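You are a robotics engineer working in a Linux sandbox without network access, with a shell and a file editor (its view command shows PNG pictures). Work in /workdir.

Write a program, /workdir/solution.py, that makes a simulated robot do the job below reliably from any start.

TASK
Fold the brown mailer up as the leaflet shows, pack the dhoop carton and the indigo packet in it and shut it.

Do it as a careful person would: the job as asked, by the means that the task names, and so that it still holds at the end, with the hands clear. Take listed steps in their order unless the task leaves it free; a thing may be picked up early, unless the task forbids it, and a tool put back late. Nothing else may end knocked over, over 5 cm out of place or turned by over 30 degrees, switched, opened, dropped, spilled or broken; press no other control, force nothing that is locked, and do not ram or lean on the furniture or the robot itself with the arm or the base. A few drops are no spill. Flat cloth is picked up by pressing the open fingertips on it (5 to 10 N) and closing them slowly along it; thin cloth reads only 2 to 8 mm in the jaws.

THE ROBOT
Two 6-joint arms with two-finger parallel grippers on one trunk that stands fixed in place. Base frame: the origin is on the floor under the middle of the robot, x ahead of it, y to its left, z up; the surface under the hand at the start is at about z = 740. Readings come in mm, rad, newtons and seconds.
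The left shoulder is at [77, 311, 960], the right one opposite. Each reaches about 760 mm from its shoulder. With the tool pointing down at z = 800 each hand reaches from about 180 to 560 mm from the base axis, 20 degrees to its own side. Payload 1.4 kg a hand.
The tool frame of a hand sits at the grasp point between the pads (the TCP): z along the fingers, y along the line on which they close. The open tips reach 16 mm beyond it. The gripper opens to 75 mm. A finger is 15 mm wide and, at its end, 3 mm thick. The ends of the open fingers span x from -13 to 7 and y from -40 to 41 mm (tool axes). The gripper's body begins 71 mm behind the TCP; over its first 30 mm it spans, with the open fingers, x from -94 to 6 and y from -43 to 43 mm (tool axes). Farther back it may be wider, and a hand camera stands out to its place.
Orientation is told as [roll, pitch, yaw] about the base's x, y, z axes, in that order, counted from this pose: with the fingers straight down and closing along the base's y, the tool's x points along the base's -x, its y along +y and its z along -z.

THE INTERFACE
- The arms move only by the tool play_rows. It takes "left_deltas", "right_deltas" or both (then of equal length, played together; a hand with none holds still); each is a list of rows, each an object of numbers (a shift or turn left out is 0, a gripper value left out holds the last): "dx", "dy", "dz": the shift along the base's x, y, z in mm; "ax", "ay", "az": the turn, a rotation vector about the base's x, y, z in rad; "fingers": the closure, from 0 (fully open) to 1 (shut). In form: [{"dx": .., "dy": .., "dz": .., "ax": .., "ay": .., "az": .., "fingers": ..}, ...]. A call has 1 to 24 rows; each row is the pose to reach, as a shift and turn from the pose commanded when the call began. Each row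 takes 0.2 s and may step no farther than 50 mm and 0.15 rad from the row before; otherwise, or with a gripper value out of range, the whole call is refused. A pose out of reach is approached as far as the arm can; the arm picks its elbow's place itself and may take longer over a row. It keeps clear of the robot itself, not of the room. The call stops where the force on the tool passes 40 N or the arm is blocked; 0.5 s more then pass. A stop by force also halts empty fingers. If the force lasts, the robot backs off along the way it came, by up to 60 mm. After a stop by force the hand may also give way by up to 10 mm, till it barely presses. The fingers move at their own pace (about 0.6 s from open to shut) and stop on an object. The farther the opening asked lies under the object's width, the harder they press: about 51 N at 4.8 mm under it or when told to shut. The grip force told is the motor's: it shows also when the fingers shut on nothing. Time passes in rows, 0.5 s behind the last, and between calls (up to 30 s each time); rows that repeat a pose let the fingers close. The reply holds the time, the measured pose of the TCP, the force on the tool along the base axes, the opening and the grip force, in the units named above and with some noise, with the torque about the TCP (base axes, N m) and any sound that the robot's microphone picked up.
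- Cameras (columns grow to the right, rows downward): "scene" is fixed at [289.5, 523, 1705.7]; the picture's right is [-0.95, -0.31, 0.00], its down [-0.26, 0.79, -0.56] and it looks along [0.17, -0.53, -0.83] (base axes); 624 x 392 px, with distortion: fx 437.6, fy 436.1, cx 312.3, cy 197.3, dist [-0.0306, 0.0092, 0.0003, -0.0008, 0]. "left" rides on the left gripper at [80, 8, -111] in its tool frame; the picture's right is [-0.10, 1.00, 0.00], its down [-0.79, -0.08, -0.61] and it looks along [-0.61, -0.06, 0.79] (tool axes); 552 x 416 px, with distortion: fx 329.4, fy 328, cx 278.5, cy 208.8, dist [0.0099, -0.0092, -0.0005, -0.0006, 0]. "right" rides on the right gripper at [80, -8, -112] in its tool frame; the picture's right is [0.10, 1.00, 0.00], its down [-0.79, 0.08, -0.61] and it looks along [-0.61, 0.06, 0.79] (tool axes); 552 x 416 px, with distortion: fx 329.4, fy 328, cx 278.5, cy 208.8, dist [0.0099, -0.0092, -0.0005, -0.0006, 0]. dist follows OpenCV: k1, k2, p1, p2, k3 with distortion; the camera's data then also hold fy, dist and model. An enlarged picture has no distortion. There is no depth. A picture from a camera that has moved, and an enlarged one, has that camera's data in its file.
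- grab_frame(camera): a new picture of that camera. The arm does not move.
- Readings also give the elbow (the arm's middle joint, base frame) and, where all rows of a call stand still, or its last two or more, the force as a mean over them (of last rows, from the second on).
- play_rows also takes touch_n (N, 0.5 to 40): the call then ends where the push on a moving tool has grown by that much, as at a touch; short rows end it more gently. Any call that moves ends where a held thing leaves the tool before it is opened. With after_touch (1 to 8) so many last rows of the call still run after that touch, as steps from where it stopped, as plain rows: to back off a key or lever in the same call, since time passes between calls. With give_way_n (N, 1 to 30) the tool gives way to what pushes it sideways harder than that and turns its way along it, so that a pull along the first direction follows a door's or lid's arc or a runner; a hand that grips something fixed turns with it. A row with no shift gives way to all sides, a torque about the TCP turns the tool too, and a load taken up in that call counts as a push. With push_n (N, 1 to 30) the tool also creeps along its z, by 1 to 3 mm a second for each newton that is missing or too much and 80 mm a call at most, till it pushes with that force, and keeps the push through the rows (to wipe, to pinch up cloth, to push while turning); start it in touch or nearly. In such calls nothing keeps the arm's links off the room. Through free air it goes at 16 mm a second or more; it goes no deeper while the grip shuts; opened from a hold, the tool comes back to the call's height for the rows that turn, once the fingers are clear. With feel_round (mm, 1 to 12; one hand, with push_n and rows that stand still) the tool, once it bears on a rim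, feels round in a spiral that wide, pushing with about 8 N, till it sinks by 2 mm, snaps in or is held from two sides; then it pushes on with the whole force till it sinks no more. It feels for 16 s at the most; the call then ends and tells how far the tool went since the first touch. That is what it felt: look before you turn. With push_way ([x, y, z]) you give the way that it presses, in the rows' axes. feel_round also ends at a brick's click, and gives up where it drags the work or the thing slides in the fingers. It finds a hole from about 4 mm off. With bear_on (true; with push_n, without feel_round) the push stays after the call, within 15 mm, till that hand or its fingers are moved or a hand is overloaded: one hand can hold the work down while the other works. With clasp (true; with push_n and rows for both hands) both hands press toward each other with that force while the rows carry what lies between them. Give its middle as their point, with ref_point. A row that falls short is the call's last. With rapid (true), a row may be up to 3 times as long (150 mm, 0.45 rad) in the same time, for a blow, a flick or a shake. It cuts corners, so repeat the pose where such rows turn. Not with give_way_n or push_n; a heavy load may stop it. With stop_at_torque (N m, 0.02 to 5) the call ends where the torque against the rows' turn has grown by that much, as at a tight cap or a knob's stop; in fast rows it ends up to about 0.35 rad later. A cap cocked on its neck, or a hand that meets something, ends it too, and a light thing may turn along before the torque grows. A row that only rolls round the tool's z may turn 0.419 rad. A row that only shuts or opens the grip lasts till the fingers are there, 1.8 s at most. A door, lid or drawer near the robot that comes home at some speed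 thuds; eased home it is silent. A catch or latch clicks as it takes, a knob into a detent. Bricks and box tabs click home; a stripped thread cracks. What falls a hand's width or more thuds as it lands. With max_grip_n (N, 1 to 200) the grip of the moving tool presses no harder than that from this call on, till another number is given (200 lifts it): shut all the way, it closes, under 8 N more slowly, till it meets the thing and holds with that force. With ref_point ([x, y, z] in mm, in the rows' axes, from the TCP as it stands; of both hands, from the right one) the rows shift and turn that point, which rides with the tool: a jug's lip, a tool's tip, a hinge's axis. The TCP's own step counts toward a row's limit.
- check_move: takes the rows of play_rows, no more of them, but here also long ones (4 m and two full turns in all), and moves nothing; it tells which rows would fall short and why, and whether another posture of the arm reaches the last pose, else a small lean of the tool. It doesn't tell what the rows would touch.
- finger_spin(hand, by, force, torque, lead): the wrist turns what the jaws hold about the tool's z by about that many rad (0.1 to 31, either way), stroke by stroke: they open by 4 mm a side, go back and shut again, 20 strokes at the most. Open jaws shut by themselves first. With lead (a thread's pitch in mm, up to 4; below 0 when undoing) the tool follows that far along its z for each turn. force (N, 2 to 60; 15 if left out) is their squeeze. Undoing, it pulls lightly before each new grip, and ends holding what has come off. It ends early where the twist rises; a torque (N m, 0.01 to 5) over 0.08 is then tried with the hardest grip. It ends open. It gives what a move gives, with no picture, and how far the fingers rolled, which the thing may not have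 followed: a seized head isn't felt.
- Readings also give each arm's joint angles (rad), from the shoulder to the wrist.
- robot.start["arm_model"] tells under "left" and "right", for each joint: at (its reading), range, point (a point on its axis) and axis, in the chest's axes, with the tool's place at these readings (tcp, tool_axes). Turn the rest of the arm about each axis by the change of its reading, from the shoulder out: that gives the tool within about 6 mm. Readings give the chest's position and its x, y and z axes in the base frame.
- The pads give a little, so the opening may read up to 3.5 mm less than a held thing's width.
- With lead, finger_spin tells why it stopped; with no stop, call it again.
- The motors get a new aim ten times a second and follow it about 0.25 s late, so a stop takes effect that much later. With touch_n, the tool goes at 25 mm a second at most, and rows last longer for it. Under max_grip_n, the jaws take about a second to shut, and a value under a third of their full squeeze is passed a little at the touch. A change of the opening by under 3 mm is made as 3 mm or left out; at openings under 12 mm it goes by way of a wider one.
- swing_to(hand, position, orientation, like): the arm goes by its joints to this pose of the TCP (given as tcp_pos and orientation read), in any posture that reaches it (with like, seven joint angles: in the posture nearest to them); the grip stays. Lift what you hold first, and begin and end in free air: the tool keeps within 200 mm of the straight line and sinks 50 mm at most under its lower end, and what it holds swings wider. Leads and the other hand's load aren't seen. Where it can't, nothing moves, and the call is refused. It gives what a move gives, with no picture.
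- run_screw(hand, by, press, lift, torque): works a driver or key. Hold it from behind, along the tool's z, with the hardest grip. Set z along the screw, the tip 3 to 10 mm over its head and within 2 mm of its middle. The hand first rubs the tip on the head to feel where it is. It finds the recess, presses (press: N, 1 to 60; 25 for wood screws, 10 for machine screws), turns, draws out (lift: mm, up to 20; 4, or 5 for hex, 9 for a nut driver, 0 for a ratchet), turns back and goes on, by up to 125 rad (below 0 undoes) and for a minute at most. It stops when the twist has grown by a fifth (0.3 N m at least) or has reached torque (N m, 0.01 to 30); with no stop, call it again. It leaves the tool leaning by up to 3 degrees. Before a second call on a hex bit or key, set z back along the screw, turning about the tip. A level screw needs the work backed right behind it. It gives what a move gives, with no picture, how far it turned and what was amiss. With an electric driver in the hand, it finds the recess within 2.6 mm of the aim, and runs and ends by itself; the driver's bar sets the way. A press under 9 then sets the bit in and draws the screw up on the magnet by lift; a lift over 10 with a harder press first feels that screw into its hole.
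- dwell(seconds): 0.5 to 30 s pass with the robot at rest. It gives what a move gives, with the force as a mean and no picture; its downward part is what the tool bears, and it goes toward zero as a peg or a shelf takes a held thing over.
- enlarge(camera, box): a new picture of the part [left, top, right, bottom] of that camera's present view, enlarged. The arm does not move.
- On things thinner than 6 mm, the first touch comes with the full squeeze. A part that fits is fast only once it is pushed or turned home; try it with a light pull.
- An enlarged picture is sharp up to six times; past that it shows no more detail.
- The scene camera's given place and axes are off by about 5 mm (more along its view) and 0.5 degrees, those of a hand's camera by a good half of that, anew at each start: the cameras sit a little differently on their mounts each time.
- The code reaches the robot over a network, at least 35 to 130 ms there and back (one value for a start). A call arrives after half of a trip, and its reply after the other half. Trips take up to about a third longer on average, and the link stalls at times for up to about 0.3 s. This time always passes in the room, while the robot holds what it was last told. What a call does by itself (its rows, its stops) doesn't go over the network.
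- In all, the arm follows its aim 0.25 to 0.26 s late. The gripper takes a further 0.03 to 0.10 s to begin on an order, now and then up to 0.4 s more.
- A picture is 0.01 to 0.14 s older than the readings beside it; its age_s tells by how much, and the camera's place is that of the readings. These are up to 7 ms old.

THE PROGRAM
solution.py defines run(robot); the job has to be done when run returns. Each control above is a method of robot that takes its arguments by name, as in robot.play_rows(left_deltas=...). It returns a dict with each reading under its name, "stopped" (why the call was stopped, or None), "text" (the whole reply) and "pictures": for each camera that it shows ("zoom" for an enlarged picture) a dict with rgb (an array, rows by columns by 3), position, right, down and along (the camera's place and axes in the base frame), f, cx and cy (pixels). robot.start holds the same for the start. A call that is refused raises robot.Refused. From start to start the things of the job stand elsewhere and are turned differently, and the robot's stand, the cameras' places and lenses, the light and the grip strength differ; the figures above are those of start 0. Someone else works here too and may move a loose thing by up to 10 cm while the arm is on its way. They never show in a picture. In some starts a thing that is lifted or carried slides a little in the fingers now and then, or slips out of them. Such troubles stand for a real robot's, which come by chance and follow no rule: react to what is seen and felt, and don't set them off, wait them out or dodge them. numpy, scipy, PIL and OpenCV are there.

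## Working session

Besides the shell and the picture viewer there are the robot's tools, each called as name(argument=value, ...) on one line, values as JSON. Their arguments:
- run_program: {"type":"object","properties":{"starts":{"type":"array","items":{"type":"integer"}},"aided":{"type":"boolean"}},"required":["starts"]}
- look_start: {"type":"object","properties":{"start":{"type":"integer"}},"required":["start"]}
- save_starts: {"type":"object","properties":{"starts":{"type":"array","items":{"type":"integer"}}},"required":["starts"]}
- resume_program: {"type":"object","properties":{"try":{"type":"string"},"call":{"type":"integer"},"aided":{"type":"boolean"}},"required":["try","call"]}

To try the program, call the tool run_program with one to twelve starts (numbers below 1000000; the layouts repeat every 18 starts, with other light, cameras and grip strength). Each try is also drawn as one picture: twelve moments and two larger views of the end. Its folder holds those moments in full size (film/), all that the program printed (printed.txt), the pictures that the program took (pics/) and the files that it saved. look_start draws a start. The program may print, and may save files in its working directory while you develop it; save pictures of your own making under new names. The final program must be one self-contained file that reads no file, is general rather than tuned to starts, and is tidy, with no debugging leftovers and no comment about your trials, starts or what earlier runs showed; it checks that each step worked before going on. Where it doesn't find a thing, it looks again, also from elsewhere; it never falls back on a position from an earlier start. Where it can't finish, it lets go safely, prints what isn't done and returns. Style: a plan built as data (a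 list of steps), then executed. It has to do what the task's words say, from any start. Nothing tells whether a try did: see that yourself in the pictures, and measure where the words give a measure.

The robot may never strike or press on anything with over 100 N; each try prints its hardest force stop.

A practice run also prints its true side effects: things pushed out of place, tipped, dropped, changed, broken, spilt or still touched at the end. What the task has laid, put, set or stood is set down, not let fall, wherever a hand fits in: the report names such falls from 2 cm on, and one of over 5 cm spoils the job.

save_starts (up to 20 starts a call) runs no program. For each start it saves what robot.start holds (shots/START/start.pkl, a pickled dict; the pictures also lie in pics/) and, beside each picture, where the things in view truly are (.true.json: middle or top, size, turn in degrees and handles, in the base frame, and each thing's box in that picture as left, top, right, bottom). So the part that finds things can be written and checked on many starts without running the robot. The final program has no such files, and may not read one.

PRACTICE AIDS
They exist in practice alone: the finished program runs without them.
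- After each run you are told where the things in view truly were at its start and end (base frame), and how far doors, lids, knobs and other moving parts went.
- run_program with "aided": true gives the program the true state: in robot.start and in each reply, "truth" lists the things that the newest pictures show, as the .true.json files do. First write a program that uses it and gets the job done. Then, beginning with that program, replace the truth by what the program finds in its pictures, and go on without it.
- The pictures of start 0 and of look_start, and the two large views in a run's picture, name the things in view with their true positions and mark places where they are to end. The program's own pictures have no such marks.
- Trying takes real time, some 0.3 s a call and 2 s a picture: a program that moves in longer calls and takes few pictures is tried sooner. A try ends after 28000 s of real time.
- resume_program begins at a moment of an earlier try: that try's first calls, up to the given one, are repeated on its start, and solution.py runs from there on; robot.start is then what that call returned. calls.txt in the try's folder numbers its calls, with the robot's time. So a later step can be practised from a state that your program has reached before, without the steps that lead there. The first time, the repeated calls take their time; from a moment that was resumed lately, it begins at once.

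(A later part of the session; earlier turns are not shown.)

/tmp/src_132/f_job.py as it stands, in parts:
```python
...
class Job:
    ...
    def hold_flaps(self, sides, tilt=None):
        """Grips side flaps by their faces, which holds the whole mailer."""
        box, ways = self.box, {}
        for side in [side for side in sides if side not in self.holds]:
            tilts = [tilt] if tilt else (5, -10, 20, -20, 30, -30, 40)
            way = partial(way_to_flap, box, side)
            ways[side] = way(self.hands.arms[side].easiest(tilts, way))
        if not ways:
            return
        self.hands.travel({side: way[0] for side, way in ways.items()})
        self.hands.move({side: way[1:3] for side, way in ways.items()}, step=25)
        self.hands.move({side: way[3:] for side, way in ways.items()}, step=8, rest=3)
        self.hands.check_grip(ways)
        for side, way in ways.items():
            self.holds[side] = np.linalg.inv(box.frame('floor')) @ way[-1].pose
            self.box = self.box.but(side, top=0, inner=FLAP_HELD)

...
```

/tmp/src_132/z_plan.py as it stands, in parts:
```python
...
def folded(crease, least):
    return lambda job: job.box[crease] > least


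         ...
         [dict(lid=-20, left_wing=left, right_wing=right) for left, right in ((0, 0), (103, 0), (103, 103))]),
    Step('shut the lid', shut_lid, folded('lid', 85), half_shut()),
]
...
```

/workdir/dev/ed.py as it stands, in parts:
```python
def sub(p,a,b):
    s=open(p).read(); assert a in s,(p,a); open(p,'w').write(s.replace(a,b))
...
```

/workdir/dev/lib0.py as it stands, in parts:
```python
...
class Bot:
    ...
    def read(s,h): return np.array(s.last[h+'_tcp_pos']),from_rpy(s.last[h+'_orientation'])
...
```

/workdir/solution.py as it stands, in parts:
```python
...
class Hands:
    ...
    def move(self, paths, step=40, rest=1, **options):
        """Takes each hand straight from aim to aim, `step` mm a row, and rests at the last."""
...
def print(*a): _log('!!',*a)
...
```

```bash
cd /workdir && cat src/i_sides.py && cat b
```

```text
# ---------------------------------------------------------------------------------------------------
# Steps: the side walls
# ---------------------------------------------------------------------------------------------------

UPRIGHT = 87.4
SEEN_UPRIGHT = 88.2      # the thickness of its top edge makes a wall look steeper than it is


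def at_ears(box, side, u, height, opening=None, down=0):
    """The aim that has a side's two ears between the fingers, which slant across the gap between them."""
    return over(box, (u, 91.5 * SIDES[side], height), hand_turn(side, 0, 27), opening, -down * Z, (0, 0, TIP))


def draw_ears_down(job, side, u, stroke):
    """Pinches a side's two ears lightly and draws them down till the fingertips stand on the floor."""
    hands, box = job.hands, job.box
    hands.travel({side: at_ears(box, side, 0, 110, 22)}, rest=0)
    hands.move({side: [at_ears(box, side, u, 70), at_ears(box, side, u, 18)]}, step=20, rest=0)
    hands.move({side: [at_ears(box, side, u, 5, 14, down=4)]}, step=5, rest=2)
    floor = apply(hands.tool(side), TIP * Z)[2] - TABLE
    start = at_ears(box, side, u, floor + stroke)
    hands.move({side: [start.shifted(5 * Z), start]}, step=5, rest=2)
    hands.insist(side, start, within=1)
    hands.pinch_lightly(side)
    hands.move({side: [at_ears(box, side, u + 2, floor, down=9)]}, step=4, rest=3)
    job.note_hold(side)


def hold_walls_upright(job, side):
    """Leaning out, the front and back walls lift their ears into the way of a side wall's top;
    leaning in, they jam its inner wall. So one hand keeps them just short of upright, by two of their ears.
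    The slanting fingers have the back ear by their tips; the nearer they are, the more they take the front ear."""
    hands, other, u, extra = job.hands, OTHER[side], 7, 0
    if not lies_at(job.box, placed(job, 385), 24):
        job.hold_flaps([side])
        keep_at(job, placed(job, 385))
    job.let_flaps_go(SIDES)
    for leeway in (1.9, 2.1, 2.3, 2.9, 3.3 + job.attempt):
        job.look_over()
        resting = job.box
        hands.travel({other: lookout(other, apply(resting.ground, (10, 0, 30)), ahead=8)}, rest=0)
        draw_ears_down(job, side, u, np.clip(1.05 * (UPRIGHT - resting['back']) + extra, 3, 17))
        job.look(resting.but(front=UPRIGHT, back=UPRIGHT), [other], **dict.fromkeys(('x', 'y', 'yaw', 'front', 'back'), 2))
        front, back = job.box['front'] - SEEN_UPRIGHT, job.box['back'] - SEEN_UPRIGHT
        if max(abs(front), abs(back)) < leeway:
            return hands.pinch([side])
        u += np.clip((front - back) / 3, -1.5, 1.5)
        if job.box['back'] > resting['back'] + 3:
            extra -= np.clip((front + 3 * back) / 4, -3, 3)
        lift_off(job, side)
    raise Trouble('the front and back walls do not stand upright')


def astride(box, side, u, height, ahead, opening, down=0):
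    """The aim that has a side's double wall between the fingers."""
    return over(box, (u, EAR_V * SIDES[side], height), hand_turn(side, 0, ahead), opening, -down * Z, (0, 0, TIP))


def hold_wall(job, side):
    aim = astride(job.box, side, 10, 36, 30, AJAR)
    job.hands.travel({side: astride(job.box, side, 0, 110, 30, AJAR)})
    job.hands.move({side: [aim]}, step=25)
    job.hands.pinch([side], 6, 12, grip=30)
    job.note_hold(side)


def lift_off(job, side):
    """Lets go of what a hand holds from above."""
    job.holds.pop(side, None)
    job.hands.release(side, 24)
    here = job.hands.here(side)
    job.hands.move({side: [here.shifted(rise * Z) for rise in (6, 100)]}, step=25)


def raise_outer_wall(job, side):
    """Pulls the outer wall up by the inner one, so that it keeps standing far enough to be pushed."""
    hands, sign = job.hands, SIDES[side]

    def by_flap(outer, inner, lift=0, inward=0, opening=0):
        """`inner` counts from the table; the forces act along the outer wall's normal and toward its crease."""
        force = (0, -sign * (lift * sin(outer) + inward * cos(outer)), lift * cos(outer) - inward * sin(outer))
        aim = by_side_flap(job.box.but(side, outer=outer), side, inner - outer, opening)
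        return replace(aim, force=job.box.ground[:3, :3] @ force)

    job.hold_flaps([side])
    hands.move({side: [by_flap(*each) for each in ((4, 65, 0, 2), (10, 78, 0, 4), (25, 88, 1, 4), (45, 95, 1, 3),
                                                   (68, 100, 1.5, 2), (90, 105, 1.7, 4))]}, step=15)
    hands.wait(5)
    hands.move({side: [by_flap(70, 92, 0.7), by_flap(46, 78)]}, rest=0)
    del job.holds[side]
    hands.set_jaws([side], 52)
    hands.move({side: [by_flap(46, 78, opening=52).backed(55)]})
    job.look_over(job.box.but(side, outer=39, inner=34))


def roll_inner_wall(job, side):
    """One finger stands the outer wall up, breaks the top crease over the ears and rolls the inner wall in.
    It ends with the double wall pinched."""
    hands, sign, box, near = job.hands, SIDES[side], job.box, 9

    def finger_on_inner(outer, top, inner, reach, lean, opening, force=0, slant=0, gap=0):
        """The tip of the inner finger on the inner wall, `reach` from its crease, pushing `slant` off downward."""
        point = box.but(side, outer=outer, top=top, inner=inner).point(f'{side}_inner', -8, sign * (INNER_V + reach), -gap)
        aim = over(box, Z, hand_turn(side, lean, 12), opening, force * vec(0, -sign * sin(slant), -cos(slant)),
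                   (0, -sign * (opening / 2 + 1), TIP))
        return replace(aim, point=point)

    def play(path, step):
        hands.move({side: [finger_on_inner(*each) for each in path]}, step)

    def break_top_crease(reach):
        """Too near the inner wall's crease the finger has no lever; too far, it folds that crease instead."""
        play([(88, 0, 30, reach, 35, 52, 1.5, 70)], 12)
        height = hands.tool(side)[2, 3]
        for top, inner, *push in ((12, 60, 8, 35), (20, 60, 12, 30), (40, 55, 13, 25), (65, 50, 12, 18), (85, 45, 12, 12)):
            play([(90, top, inner, reach, 35, 52, *push)], 6)
        return hands.tool(side)[2, 3] < height - 7

    def beside(out, height, lean=35):
        return over(box, (-8, out * sign, height), hand_turn(side, lean, 12), 52, contact=(0, 0, TIP))

    hands.travel({side: beside(220, 140, 30)})
    if box[f'{side}_top'] + box[f'{side}_inner'] > 65:      # rolled before: the outer finger stands it up
        hands.move({side: [beside(165, 68), beside(120, 66), beside(82, 56)]}, step=12, rest=0)
    else:
        hands.move({side: [beside(220, 55), finger_on_inner(40, 0, 32, near + 2, 35, 52, gap=22),
                           finger_on_inner(42, 0, 32, near, 35, 52, gap=3)]}, step=25, rest=0)
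        play([(60, 0, 29, near, 35, 52, 0.7, 90), (75, 0, 29, near, 35, 52, 1, 80)], 12)
        if not any(map(break_top_crease, (near, near + 4, near + 8))):
            raise Trouble('the top of the side wall does not bend')
        play([(90, 60, 40, 10, 35, 52, 3, 35), (90, 55, 35, 20, 35, 52, 2, 40)], 6)
    play([(90, 55, 40, 30, 35, 50, 2, 30)], 6)
    for each in ((65, 55, 34, 28, 40), (80, 60, 38, 20, 32), (88, 70, 42, 12, 24), (90, 83, 44, 5, 17)):
        play([(90, *each, 2)], 6)
    for _ in range(4):      # the tabs graze the floor, and only a low, hard pinch gets them by
        hands.move({side: [astride(box, side, -8, 12, 12, hands.opening(side) + 4)]}, step=6)
        hands.set_jaws([side], 0, rest=4)
        if hands.opening(side) < 12:
            break
    hands.check_grip([side], 6, 12)
    job.box = box.but(side, outer=90, top=65, inner=115)
    job.note_hold(side)


def press_tabs_home(job, side):
    """Pinched lightly, the double wall has its tabs over their slots, and the palm presses them in.
    The wall's top swings inward as it goes down, so the palm rolls along with it."""
    hands, box, sign = job.hands, job.box, SIDES[side]

    def press(height, down=0):
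        aim = astride(box, side, 33, height, 45, None)
        aim.turn = about(box.ground[:3, 0], sign * max(0, down - 14) / 4) @ aim.turn
        force = box.ground[:3, :3] @ vec(0, -sign * max(0, down - 6) / 2, -down)
        hands.move({side: [aim.pushing(force, apply(box.ground, (-27, EAR_V * sign, 68)))]}, step=8, rest=2)

    hands.set_jaws([side], 17, rest=2)
    press(22)
    hands.set_jaws([side], 0, rest=4)
    hands.check_grip([side], 6, 12)
    hands.set_jaws([side], 0, grip=5, rest=4)
    with suppress(Trouble):
        for down in (8, 14, 18, 21, 24, 27, 30):
            press(19.5 - down / 4, down)
            if hands.force(side) > (27 if hands.clicks >= 2 else 33):
                break
    press(24)


def fold_side(job, side):
    hands, other = job.hands, OTHER[side]
    if other in job.latched:
        hold_wall(job, other)
        keep_at(job, placed(job, 385), 30)
    else:
        hold_walls_upright(job, other)
    if job.box[f'{side}_outer'] < 28:
        raise_outer_wall(job, side)
    hands.clicks = 0
    roll_inner_wall(job, side)
    for _ in range(2):
        press_tabs_home(job, side)
        if hands.clicks >= 2:
            break
    else:
        raise Trouble('the tabs did not click home')
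    job.latched.add(side)
    for hand in (other, side):
        lift_off(job, hand)
    job.look_over(job.box.but(side, top=90, inner=90))


#!/usr/bin/env python3
"""./b [final] [runs/0xx:step words[@call]] [key=value ...] [+dev/x.py]  builds solution.py"""
import sys,glob,pickle,os,zlib,base64
os.chdir('/workdir'); src=''.join(open(f).read() for f in sorted(glob.glob('src/[a-z]_*.py'))).rstrip()+'\n'; opt={}; state=replay=None; extra=''
for a in sys.argv[1:]:
    if a[0]=='+': extra+=open(a[1:]).read()
    elif '=' in a: k,v=a.split('=',1); opt[k]=int(v) if v.isdigit() else v
    elif ':' in a:
        a,_,at=a.partition('@'); d,n=a.split(':'); d=glob.glob(d+'*')[0]; state=[m for k,m in pickle.load(open(d+'/state.pkl','rb')).items() if n in k][0]; call=state['calls']
        if at:
            ev=[]; f=open(d+'/events.pkl','rb')
            while f.peek(1): ev.append(pickle.load(f))
            ev=[e for e in ev if call<e[0]<=int(at)]; call=ev[-1][0]; replay=base64.b64encode(zlib.compress(pickle.dumps(ev))).decode()
        print('resume',d,call,state['name'])
if 'final' not in sys.argv: src+=f'OPT={opt!r}\nSTATE={state!r}\nREPLAY={replay!r}\n'+open('dev/wrap.py').read()+extra
open('solution.py','w').write(src)
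```

```bash
cd /workdir && cat src/c_vision.py src/d_calibration.py src/e_items.py
```

```text
# ---------------------------------------------------------------------------------------------------
# Seeing the mailer
# ---------------------------------------------------------------------------------------------------

BLANK_CORNER, BLANK_CELL = vec(-125, -232), 0.5


def blank_map():
    """The panel at each spot of the flat blank, -1 beside it."""
    labels = np.full((930, 840), -1, np.int16)
    for index, panel in enumerate(PANELS.values()):
        cv2.fillPoly(labels, [np.round((panel.outline - BLANK_CORNER) / BLANK_CELL).astype(np.int32)], index)
    return labels


def blank_edges():
    """Rows of points on the panels' edges: panel, u, v, outward direction, and the crease there or -1."""
    rows = []
    for name, panel in PANELS.items():
        outline = np.array(panel.outline, float)
        middle = outline.mean(axis=0)
        joined = [other for other in CREASES if name in (other, PANELS[other].parent)]
        for a, b in zip(outline, np.roll(outline, -1, axis=0)):
            length = np.linalg.norm(b - a)
            normal = vec(b[1] - a[1], a[0] - b[0]) / length
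            normal *= np.sign(normal @ (a - middle))
            on = [INDEX[other] for other in joined
                  if np.abs(([a, b] - vec(*PANELS[other].crease)) @ PANELS[other].outward).max() < 0.1]
            count = int(length / 5)
            for k in range(count):
                rows.append((INDEX[name], *(a + (b - a) * (k + 0.5) / count), *normal, on[0] if on else -1))
    return np.array(rows)


BLANK_MAP, BLANK_EDGES = blank_map(), blank_edges()


def ramp(values, low, high):
    return np.clip((values - low) / (high - low), 0, 1)


def sample(image, pixels, outside=0):
    flat = pixels.reshape(len(pixels), -1, 2).astype(np.float32)
    return cv2.remap(image, flat, None, cv2.INTER_LINEAR, borderValue=outside).reshape(pixels.shape[:-1])


def camera_pose(picture):
    axes = np.column_stack([picture['right'], picture['down'], picture['along']])
    return pose(Rotation.from_matrix(axes).as_matrix(), picture['position'])


class View:
    """A picture without distortion or colour cast, its camera's pose, and what the robot hides in it."""

    def __init__(self, picture, camera, robot_parts):
        self.camera = camera
        self.focal = vec(picture['f'], picture.get('fy', picture['f']))
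        self.centre = vec(picture['cx'], picture['cy'])
        lens = np.vstack([np.column_stack([np.diag(self.focal), self.centre]), Z])
        rgb = cv2.undistort(picture['rgb'], lens, np.array(picture.get('dist', [0.0] * 5)))
        rgb = cv2.GaussianBlur(rgb.astype(np.float32), (0, 0), 0.7)
        self.hidden = self.robot_mask(rgb, robot_parts)
        self.rgb = rgb = rgb / self.colour_cast(rgb)
        red, green, blue = np.moveaxis(rgb, 2, 0)
        self.light = np.log(red + green + 10)
        self.warmth = red - blue
        saturation = self.warmth / (red + blue + 6)
        hue = (green - blue) / np.maximum(self.warmth, 1)
        self.card = (ramp(saturation, 0.1, 0.2) * ramp(saturation, 0.66, 0.56)
                     * ramp(hue, 0.3, 0.38) * ramp(hue, 0.8, 0.7))
        grid = np.stack(np.meshgrid(np.arange(3, rgb.shape[1], 6), np.arange(3, rgb.shape[0], 6)), -1).reshape(-1, 2)
        grid = grid[self.hidden[grid[:, 1], grid[:, 0]] == 0]
        self.grid = self.rays(grid), self.card[grid[:, 1], grid[:, 0]], self.light[grid[:, 1], grid[:, 0]]

    def robot_mask(self, rgb, parts):
        mask = np.zeros(rgb.shape[:2], np.float32)
        for part in parts:
            pixels, depth = self.project(part)
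            if depth.min() > 5:
                cv2.fillConvexPoly(mask, cv2.convexHull(pixels.clip(-5000, 5000).astype(np.int32)), 1)
        near = cv2.dilate(mask, np.ones((31, 31)))
        black = (rgb.max(axis=2) < 70) & (np.ptp(rgb, axis=2) < 12)
        return cv2.dilate(np.maximum(mask, near * black), np.ones((7, 7)))

    def colour_cast(self, rgb):
        """The tint of the grey table."""
        colours = rgb[::4, ::4][self.hidden[::4, ::4] == 0]
        grey = colours[(np.ptp(colours, axis=1) < 0.3 * colours.max(axis=1)) & (colours[:, 0] < 1.12 * colours[:, 2])
                       & (colours.min(axis=1) > 50) & (colours.max(axis=1) < 235)]
        if len(grey) < 200:
            return np.ones(3, np.float32)
        return np.median(grey / grey.mean(axis=1, keepdims=True), axis=0)

    def project(self, points):
        local = (points - self.camera[:3, 3]) @ self.camera[:3, :3]
        return local[:, :2] / np.maximum(local[:, 2:], 1) * self.focal + self.centre, local[:, 2]

    def rays(self, pixels):
        return np.column_stack([(pixels - self.centre) / self.focal, np.ones(len(pixels))])

    def on_level(self, pixels, height):
        rays = self.rays(pixels) @ self.camera[:3, :3].T
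        return self.camera[:3, 3] + rays * (height - self.camera[2, 3]) / np.minimum(rays[:, 2:], -0.01)

    def panels_hit(self, shape, rays):
        """The nearest panel along each ray, or -1."""
        seen_from = np.linalg.inv(shape.frames) @ self.camera
        eyes, ways = seen_from[:, :3, 3:], seen_from[:, :3, :3] @ rays.T
        faces = np.where(eyes[:, 2] > HALF_CARD, 2 * HALF_CARD, 0)
        depth = (faces - eyes[:, 2]) / np.where(np.abs(ways[:, 2]) < 1e-6, 1e-6, ways[:, 2])
        u, v = (((eyes[:, k] + depth * ways[:, k] - BLANK_CORNER[k]) / BLANK_CELL + 0.5)
                .clip(0, BLANK_MAP.shape[1 - k] - 1).astype(int) for k in (0, 1))
        depth[(BLANK_MAP[v, u] != np.arange(len(PANELS))[:, None]) | (depth < 0)] = np.inf
        return np.where(np.isfinite(depth.min(axis=0)), depth.argmin(axis=0), -1)

    def shades(self, shape):
        """The panel under each grid point, and the mean brightness of each panel."""
        rays, card, light = self.grid
        panels = self.panels_hit(shape, rays)
        sums, counts = (np.bincount(panels + 1, values, len(PANELS) + 1)[1:] for values in (card * light, card))
        return panels, np.where(counts > 2, sums / (counts + 1e-6), np.nan)

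    def mismatch(self, shape):
        """How many grid points the shape leaves unexplained: card beside it, or no even card on it."""
        _, card, light = self.grid
        panels, shades = self.shades(shape)
        uneven = np.nan_to_num(np.minimum(((light - shades[panels]) / 0.35) ** 2, 1), nan=0.5)
        return np.where(panels < 0, card, 1 - card + 0.6 * card * uneven).sum()


class Edges:
    """The edges of a shape that should show in a view, and how strongly the picture has one nearby."""

    def __init__(self, view, shape, reach):
        self.view = view
        self.panel, crease = BLANK_EDGES[:, [0, 5]].T.astype(int)
        outward = np.column_stack([BLANK_EDGES[:, 3:5], np.zeros(len(crease))])
        facings = np.sign((np.linalg.inv(shape.frames) @ view.camera[:, 3])[:, 2] - HALF_CARD)
        faces, facing = shape.frames[:, :3, 2] * facings[:, None], facings[self.panel]
        folds = np.array([0] + [shape[name] for name in CREASES] + [0])[crease].clip(-110, 110)
        mitre = facing * HALF_CARD * np.tan(np.radians(folds) / 2)
        self.local = np.column_stack([BLANK_EDGES[:, 1:3], HALF_CARD * (1 + facing)]) - outward * mitre[:, None]

        pixels, depth = view.project(self.points(shape))
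        along, out = (view.project(self.points(shape, way))[0] - pixels for way in (np.cross(outward, Z), outward))
        along /= np.linalg.norm(along, axis=1, keepdims=True) + 1e-9
        normal = along[:, ::-1] * (1, -1)
        normal *= np.sign((normal * out).sum(axis=1, keepdims=True))
        inside, outside = (view.panels_hit(shape, view.rays(pixels + k * normal)) for k in (-2.5, 3.5))
        shades = view.shades(shape)[1]
        contrast = np.nan_to_num(shades[self.panel] - shades[outside])
        contrast[(faces[self.panel] * faces[outside]).sum(axis=1) > 0.88] = 0
        shows = ((depth > 30) & (inside == self.panel) & ((outside < 0) | (np.abs(contrast) > 0.15))
                 & (sample(view.hidden, pixels[:, None] + normal[:, None] * [[-4], [0], [4]], 1).max(axis=1) < 0.1))

        self.panel, self.local = self.panel[shows], self.local[shows]
        self.pixels, self.normal = pixels[shows], normal[shows]
        self.offsets = np.arange(-reach, reach + 0.1, 0.5)
        self.strength = np.zeros((0, len(self.offsets)))
        if shows.any():
            self.strength = self.edge_strength(along[shows], outside[shows] < 0, np.sign(contrast[shows]))

    def points(self, shape, shift=0):
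        frames = shape.frames[self.panel]
        return np.einsum('nij,nj->ni', frames[:, :3, :3], self.local + shift) + frames[:, :3, 3]

    def edge_strength(self, along, outline, polarity):
        def profile(image, shift):
            line = self.pixels[:, None] + self.normal[:, None] * (self.offsets + shift)[:, None]
            return sum(sample(image, line + k * along[:, None]) for k in (-1.5, 0, 1.5)) / 3

        view = self.view
        card_in, card_out = profile(view.card, -3), profile(view.card, 4)
        warmth = (profile(view.warmth, -1) - profile(view.warmth, 1)) / (np.abs(profile(view.warmth, -3)) + 10)
        light = (profile(view.light, -1) - profile(view.light, 1)) * polarity[:, None]
        strength = np.where(outline[:, None], 2 * warmth * (1 - card_out), 4 * light * card_out) * card_in
        clear = 1 - np.maximum(profile(view.hidden, -3), profile(view.hidden, 3))
        return np.tanh(np.maximum(strength, 0)) * clear

    def positions(self, shape):
        """How far along its normal each point has moved in the picture."""
        return ((self.view.project(self.points(shape))[0] - self.pixels) * self.normal).sum(axis=1)

    def match(self, shape, spread):
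        """For each point, the way to the likeliest edge in the picture, and that edge's strength."""
        positions = self.positions(shape)
        peaks = (self.strength >= np.roll(self.strength, 1, 1)) & (self.strength > np.roll(self.strength, -1, 1))
        peaks[:, [0, -1]] = False
        score = self.strength * peaks / (1 + ((self.offsets - positions[:, None]) / (2 * spread)) ** 2)
        rows, best = np.arange(len(score)), score.argmax(axis=1).clip(1, len(self.offsets) - 2)
        before, at, after = (self.strength[rows, best + k] for k in (-1, 0, 1))
        fine = 0.25 * np.clip((before - after) / np.minimum(before - 2 * at + after, -1e-6), -1, 1)
        return self.offsets[best] + fine - positions, at * peaks[rows, best] * (at > 0.15)

    def camera_slopes(self, shape):
        """The points' motion along their normals for a shift and a turn of the camera."""
        points = self.points(shape)
        pixels = self.view.project(points)[0]
        shift = np.column_stack([((self.view.project(points - axis * 0.1)[0] - pixels) * self.normal).sum(axis=1) * 10
                                 for axis in (X, Y, Z)])
        return np.hstack([shift, np.cross(points - self.view.camera[:3, 3], shift)])


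def scan_table(views, shape, reach):
    """The shape, shifted by up to `reach` and turned, where it explains the pictures best."""
    shifts = np.arange(-reach, reach + 1, 40)
    trials = (shape.but(x=shape['x'] + x, y=shape['y'] + y, yaw=shape['yaw'] + yaw)
              for x, y, yaw in product(shifts, shifts, range(-40, 41, 20)))
    return min(trials, key=lambda trial: sum(view.mismatch(trial) for view in views))


def search_shape(views, shape, expected, doubts, scales):
    """Coarse fit: tries steps in each value of the shape for as long as they explain more of the pictures."""
    def cost(trial):
        straying = sum(np.log1p(((trial[name] - expected[name]) / doubt) ** 2) for name, doubt in doubts.items())
        return sum(view.mismatch(trial) for view in views) + 1.5 * straying

    loose = [name for name, doubt in doubts.items() if doubt > 2]
    moves = [{name: 0.5 if name in ('yaw', 'roll') else 1} for name in loose]
    moves += [{PANELS[name].parent: 1, name: -1} for name in loose if name in PANELS and PANELS[name].parent in loose]
    best = cost(shape)
    for scale, move, sign in product(scales, moves, (1, -1)):
        for _ in range(4):
            trial = shape.but(**{name: shape[name] + sign * scale * share for name, share in move.items()})
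            if (value := cost(trial)) >= best:
                break
            shape, best = trial, value
    return shape, best


@dataclass
class Fit:
    shape: Shape
    quality: float             # the share of the expected edge points that were found
    seen: np.ndarray           # the number of edge points found on each panel
    information: np.ndarray    # what the pictures alone tell about the values that were fitted


def fit_edges(views, shape, expected, doubts, camera_doubt):
    """Fine fit of the shape's values named in `doubts`, and of each view's camera pose, to the edges."""
    names, given = list(doubts), [view.camera for view in views]
    prior = np.r_[[doubts[name] for name in names], np.tile(camera_doubt, len(views))] ** -2.0
    for reach, spread in ((16, 6), (10, 3), (6, 1.5), (4, 0.8)):
        all_edges = [Edges(view, shape, reach) for view in views]
        for _ in range(3):
            trials = [shape.but(**{name: shape[name] + 0.01}) for name in names]
            information, pull = np.zeros((len(prior),) * 2), np.zeros(len(prior))
            found = []
            for k, edges in enumerate(all_edges):
                ways, strength = edges.match(shape, spread)
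                positions = edges.positions(shape)
                slopes = np.zeros((len(ways), len(prior)))
                for column, trial in enumerate(trials):
                    slopes[:, column] = (edges.positions(trial) - positions) * 100
                slopes[:, len(names) + 6 * k:][:, :6] = edges.camera_slopes(shape)
                weights = strength / (1 + (ways / spread) ** 2) / (2 * spread) ** 2
                information += slopes.T @ (slopes * weights[:, None])
                pull += slopes.T @ (weights * ways)
                found.append(edges.panel[(strength > 0) & (np.abs(ways) < 2)])
            strayed = np.concatenate([[shape[name] - expected[name] for name in names],
                                      *(difference(view.camera, camera) for view, camera in zip(views, given))])
            step = np.linalg.solve(information + np.diag(prior), pull - prior * strayed)
            shape = shape.but(**{name: shape[name] + change for name, change in zip(names, step)})
            for view, twist in zip(views, step[len(names):].reshape(-1, 6)):
                view.camera = nudged(view.camera, twist)
    seen = np.bincount(np.concatenate(found), minlength=len(PANELS))
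    return Fit(shape, seen.sum() / (10 + sum(len(edges.panel) for edges in all_edges)), seen, information)


# ---------------------------------------------------------------------------------------------------
# Calibration of the joints' offsets and the cameras' mounts
# ---------------------------------------------------------------------------------------------------

OPEN_TIPS = vec((5.3, 39.3, TIP), (5.3, -39.3, TIP))
JOINT_PLAY = np.radians([0.06, 0.06, 0.08, 0.15, 0.2, 0.2])


@dataclass
class Sighting:
    """A picture of the flat blank: its camera's pose relative to the blank, and the joints as read."""
    side: str
    joints: np.ndarray
    view: View
    blank: Shape
    information: np.ndarray


def fingertips_seen(views, mount):
    """The pixels of the two open fingertips, which stand still and dark in all of a hand's views."""
    light = np.percentile([view.rgb.max(axis=2) for view in views], 70, axis=0)
    local = apply(np.linalg.inv(mount), OPEN_TIPS)
    tips = []
    for column, row in np.round(local[:, :2] / local[:, 2:] * views[0].focal + views[0].centre).astype(int) - 22:
        patch = light[row:row + 44, column:column + 44]
        cover = ramp(patch, *np.array([[0.7, 0.3], [0.3, 0.7]]) @ np.percentile(patch, [50, 3]))
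        widths = cover.sum(axis=1)
        last_clear = min(42, 43 - np.argmax(widths[::-1] < 2))
        top = np.interp(2, widths[last_clear:last_clear + 2], [last_clear, last_clear + 1])
        middles = cover @ np.arange(44) / np.maximum(widths, 1e-3)
        tips.append((column + np.interp(top + 3, np.arange(44), middles), row + top))
    return np.array(tips)


def solve_calibration(arms, mounts, sightings):
    """Returns calibrated arms and mounts by side, the blank's shape, and how badly each sighting agrees."""
    views = {side: [each.view for each in sightings if each.side == side] for side in SIDES}
    tips = {side: fingertips_seen(views[side], mounts[side]) for side in SIDES}
    first = sightings[-1].blank
    each_side = np.r_[np.radians([1.2, 1, 1.2, 2.5, 2, 2.5]), 2, 2, 2, 2, 2, 2.5, np.radians([0.3] * 3)]
    doubts = np.r_[99, 99, 99, each_side, each_side]
    whiteners = []
    for each in sightings:
        play = arms[each.side].jacobian(each.joints, each.view.camera[:3, 3]) * JOINT_PLAY
        whiteners.append(np.linalg.cholesky(np.linalg.inv(play @ play.T + np.linalg.inv(each.information))).T)

    def unpack(values):
        parts = dict(zip(SIDES, values[3:].reshape(2, -1)))
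        return ({side: arms[side].calibrated(part[:6], part[6:9]) for side, part in parts.items()},
                {side: nudged(mounts[side], part[9:]) for side, part in parts.items()},
                first.but(**{name: first[name] + change for name, change in zip(('x', 'y', 'yaw'), values)}))

    def errors(values):
        calibrated, moved, blank = unpack(values)
        result = []
        for each, whitener in zip(sightings, whiteners):
            arm = calibrated[each.side]
            camera = arm.forward(each.joints + arm.offsets) @ moved[each.side]
            result += [*whitener @ difference(each.blank.ground @ np.linalg.inv(blank.ground) @ camera, each.view.camera)]
        for side in SIDES:
            local, view = apply(np.linalg.inv(moved[side]), OPEN_TIPS), views[side][0]
            result += [*(local[:, :2] / local[:, 2:] * view.focal + view.centre - tips[side]).ravel() / 0.6]
        return np.r_[result, values / doubts]

    solution = least_squares(errors, np.zeros(len(doubts)), x_scale=doubts, loss='soft_l1', f_scale=2)
    return *unpack(solution.x), np.linalg.norm(solution.fun[:6 * len(sightings)].reshape(-1, 6), axis=1)


# ---------------------------------------------------------------------------------------------------
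# Seeing the things to be packed
# ---------------------------------------------------------------------------------------------------

@dataclass(frozen=True)
class Item:
    name: str
    size: tuple
    side: str          # where to look for it first
    hues: tuple        # the range of its wrapper's hue
    strengths: tuple   # saturations that may set the wrapper off from what is around it

    @property
    def widths(self):
        """The least and the greatest opening of jaws that hold it."""
        return self.size[1] - 6, self.size[1] + 4

    def corners(self, place):
        length, width, height = self.size
        return apply(place, corners((-length / 2, length / 2), (-width / 2, width / 2), (0, height)))

    def footprint(self, place):
        return apply(place, corners(*(np.linspace(-span / 2, span / 2, 7) for span in self.size[:2]), (0,)))


DHOOP = Item('dhoop carton', (95, 45, 18), 'left', (3, 26), (0.35, 0.16, 0.25, 0.44, 0.52, 0.58, 0.64, 0.72))
INDIGO = Item('indigo packet', (70, 50, 22), 'right', (210, 260), (0.15, 0.21, 0.28, 0.4))
COMPASS = np.array([(cos(angle), sin(angle)) for angle in range(0, 360, 10)])


def lying(x, y, yaw):
    return pose(about(Z, yaw), (x, y, TABLE))


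def bare_table(view):
    """Where the view shows the plain grey of the table."""
    _, saturation, value = np.moveaxis(cv2.cvtColor(cv2.blur(view.rgb, (3, 3)), cv2.COLOR_RGB2HSV), 2, 0)
    grey = (saturation < 0.2) & (view.hidden == 0)
    return (grey & (value > 0.4 * np.median(value[grey]))).astype(np.float32)


def coloured(view, hues, least):
    hue, saturation, value = np.moveaxis(cv2.cvtColor(view.rgb, cv2.COLOR_RGB2HSV), 2, 0)
    mask = (hue > hues[0]) & (hue < hues[1]) & (saturation > least) & (value > 20) & (view.hidden == 0)
    return cv2.morphologyEx(mask.astype(np.uint8), cv2.MORPH_OPEN, np.ones((3, 3)))


def wrapper_outlines(view, item):
    """Patches of an item's colour. Glare may bleach it, and a label may cut it in two."""
    for strength in item.strengths:
        patches = cv2.findContours(coloured(view, item.hues, strength), cv2.RETR_EXTERNAL, cv2.CHAIN_APPROX_NONE)[0]
        patches = sorted((patch[:, 0] for patch in patches if len(patch) > 25), key=len, reverse=True)[:10]
        yield from map(np.vstack, combinations_with_replacement(patches, 2))


def share_inside(view, item, box):
    """How much of an item's wrapper shows through the mailer's open top, as a share of its upper face."""
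    rows, columns = np.nonzero(coloured(view, item.hues, item.strengths[0]))
    u, v, _ = apply(np.linalg.inv(box.ground), view.on_level(np.column_stack([columns, rows]), TABLE + 65)).T
    pixel = view.project(apply(box.ground, [(0, 0, 30)]))[1][0] / view.focal[0]
    return np.sum((np.abs(u) < 50) & (np.abs(v) < 80)) * pixel ** 2 / (item.size[0] * item.size[1])


def find_in_view(view, item, near):
    """The pose of an item that lies flat on the table not far from a spot and shows whole in the view, or None."""
    best, least = None, 1.6
    for pixels in wrapper_outlines(view, item):
        spots = view.on_level(pixels, TABLE + item.size[2] / 2)[:, :2]
        (x, y), sides, angle = cv2.minAreaRect(spots.astype(np.float32))
        if not (0.75 < max(sides) / item.size[0] < 1.6 and 0.75 < min(sides) / item.size[1] < 1.9):
            continue
        if abs(x - near[0]) > 130 or abs(y - near[1]) > 300:
            continue
        extents = (pixels @ COMPASS.T).max(axis=0)

        def errors(values):
            """The last value is by how many pixels blur has shrunk the coloured patch."""
            model, depth = view.project(item.corners(lying(*values[:3])))
            gaps = np.r_[(model @ COMPASS.T).max(axis=0) - extents - values[3], 2 * (values[3] - 2.5)]
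            return gaps * depth.mean() / view.focal[0]

        for yaw in (angle, angle + 90):
            fit = least_squares(errors, (x, y, yaw, 3))
            if (error := np.sqrt(np.mean(fit.fun ** 2))) < least:
                best, least = lying(*fit.x[:3]), error
    return best
```

```bash
cd /workdir && python3 - <<'E'
import sys; sys.path.insert(0,'dev')
from ed import *
sub('src/f_job.py', "self.hands.move({side: way[1:3] for side, way in ways.items()}, step=25)", "self.hands.move({side: way[1:3] for side, way in ways.items()}, step=16)")
sub('src/z_plan.py', "folded('lid', 85)", "folded('lid', 81)")
E
./b final && rm -rf /tmp/src_133 && cp -r src /tmp/src_133 && wc -l solution.py && python3 -m pyflakes solution.py 2>&1 | head; python3 - <<'E'
import ast,re,collections
s=open('/workdir/solution.py').read()
t=ast.parse(s)
names=[]
for n in ast.walk(t):
    if isinstance(n,(ast.FunctionDef,ast.ClassDef)): names.append(n.name)
for n in t.body:
    if isinstance(n,ast.Assign):
        for tg in n.targets:
            names+= [x.id for x in ast.walk(tg) if isinstance(x,ast.Name)]
    if isinstance(n,(ast.Import,ast.ImportFrom)):
        names+=[a.asname or a.name for a in n.names]
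for n in sorted(set(names)):
    c=len(re.findall(r'\b'+re.escape(n)+r'\b',s))
    if c<2: print('unused',n)
print(max(len(l) for l in s.splitlines()), sum(len(l)>120 for l in s.splitlines()))
print([l for l in s.splitlines() if re.search(r'truth|open\(|pickle|print\(',l)])
E
grep -n '.\{121,\}' solution.py | cut -c1-140
```

```text
2106 solution.py
python3.13: No module named pyflakes
unused run
127 15
['    def footprint(self, place):', '        points = np.array([grown.footprint(place) for place in places])', '    footprints = np.array([item.footprint(place) for place in places])', '    merits = np.minimum(clearance(job, footprints), 20) - 0.03 * np.abs(footprints - item.footprint(here)).max(axis=(1, 2))', '    if easy_to_pack(job, here) and clearance(job, item.footprint(here)) > 0:', "            print(f'{step.name}: it did not work')", "            print(f'{step.name}: {trouble}')", "            print('Not done:', '; '.join(each.name for each in PLAN[index:]))"]
513:        short = re.findall(r'(left|right) hand out of reach.*?row (\d+)(.*?)short by ([\d.]+) mm and ([\d.]+)', reply['text'])
865:            result += [*whitener @ difference(each.blank.ground @ np.linalg.inv(blank.ground) @ camera, each.view.camera)]
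1237:    hands.move(tips([(out, 0, first_lean, inward, 4) for out, inward in ((END_V + 12, 0), (END_V, 2), (END_V, 8))]), step=8)
1286:    hands.move({'left': [by_wall(box, down=2.5) for box in shapes], 'right': [job.held(box, 'right', 2) for box in shapes]})
1369:    meeting = replace(by_ear(first, 30 if wall == 'back' else 40, resting), point=by_ear(job.box[ear], 0, resting).point)
1424:        job.look(resting.but(front=UPRIGHT, back=UPRIGHT), [other], **dict.fromkeys(('x', 'y', 'yaw', 'front', 'back'), 2))
1484:        point = box.but(side, outer=outer, top=top, inner=inner).point(f'{side}_inner', -8, sign * (INNER_V + reach), -gap)
1496:        for top, inner, *push in ((12, 60, 8, 35), (20, 60, 12, 30), (40, 55, 13, 25), (65, 50, 12, 18), (85, 45, 12, 12)):
1580:SKEW_GRASPS = [(flip, ahead, lean) for lean in (0, 10, -10, 20, -20) for ahead in (0, 15, 30, -15, -30) for flip in (0, 180)]
1624:    aims = [lookout(side, spot, *choice) for choice in product((380, 310), (10, 30, -10, -30), (10, 25, -10), (0, -50, 50))]
1709:    merits = np.minimum(clearance(job, footprints), 20) - 0.03 * np.abs(footprints - item.footprint(here)).max(axis=(1, 2))
1827:    job.hands.travel({side: over(box, (10, 250 * sign, 240), hand_turn(side, 35, 10)) for side, sign in SIDES.items()}, rest=0)
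1864:        sweeps[OTHER[sides[0]]] = [holder.pushing(holder.force - 0.6 * aim.force, aim.point) for aim in sweeps[sides[0]]]
1956:                        'right': [over(box, (-20, -230, 220), hand_turn('right', 35, 10), contact=TIP * Z)] * 3}, step=25)
1972:    hands.move({'left': [leaving.backed(70), over(box, (0, 220, 150), hand_turn('left', 50, 20), contact=TIP * Z)]}, step=12)
```

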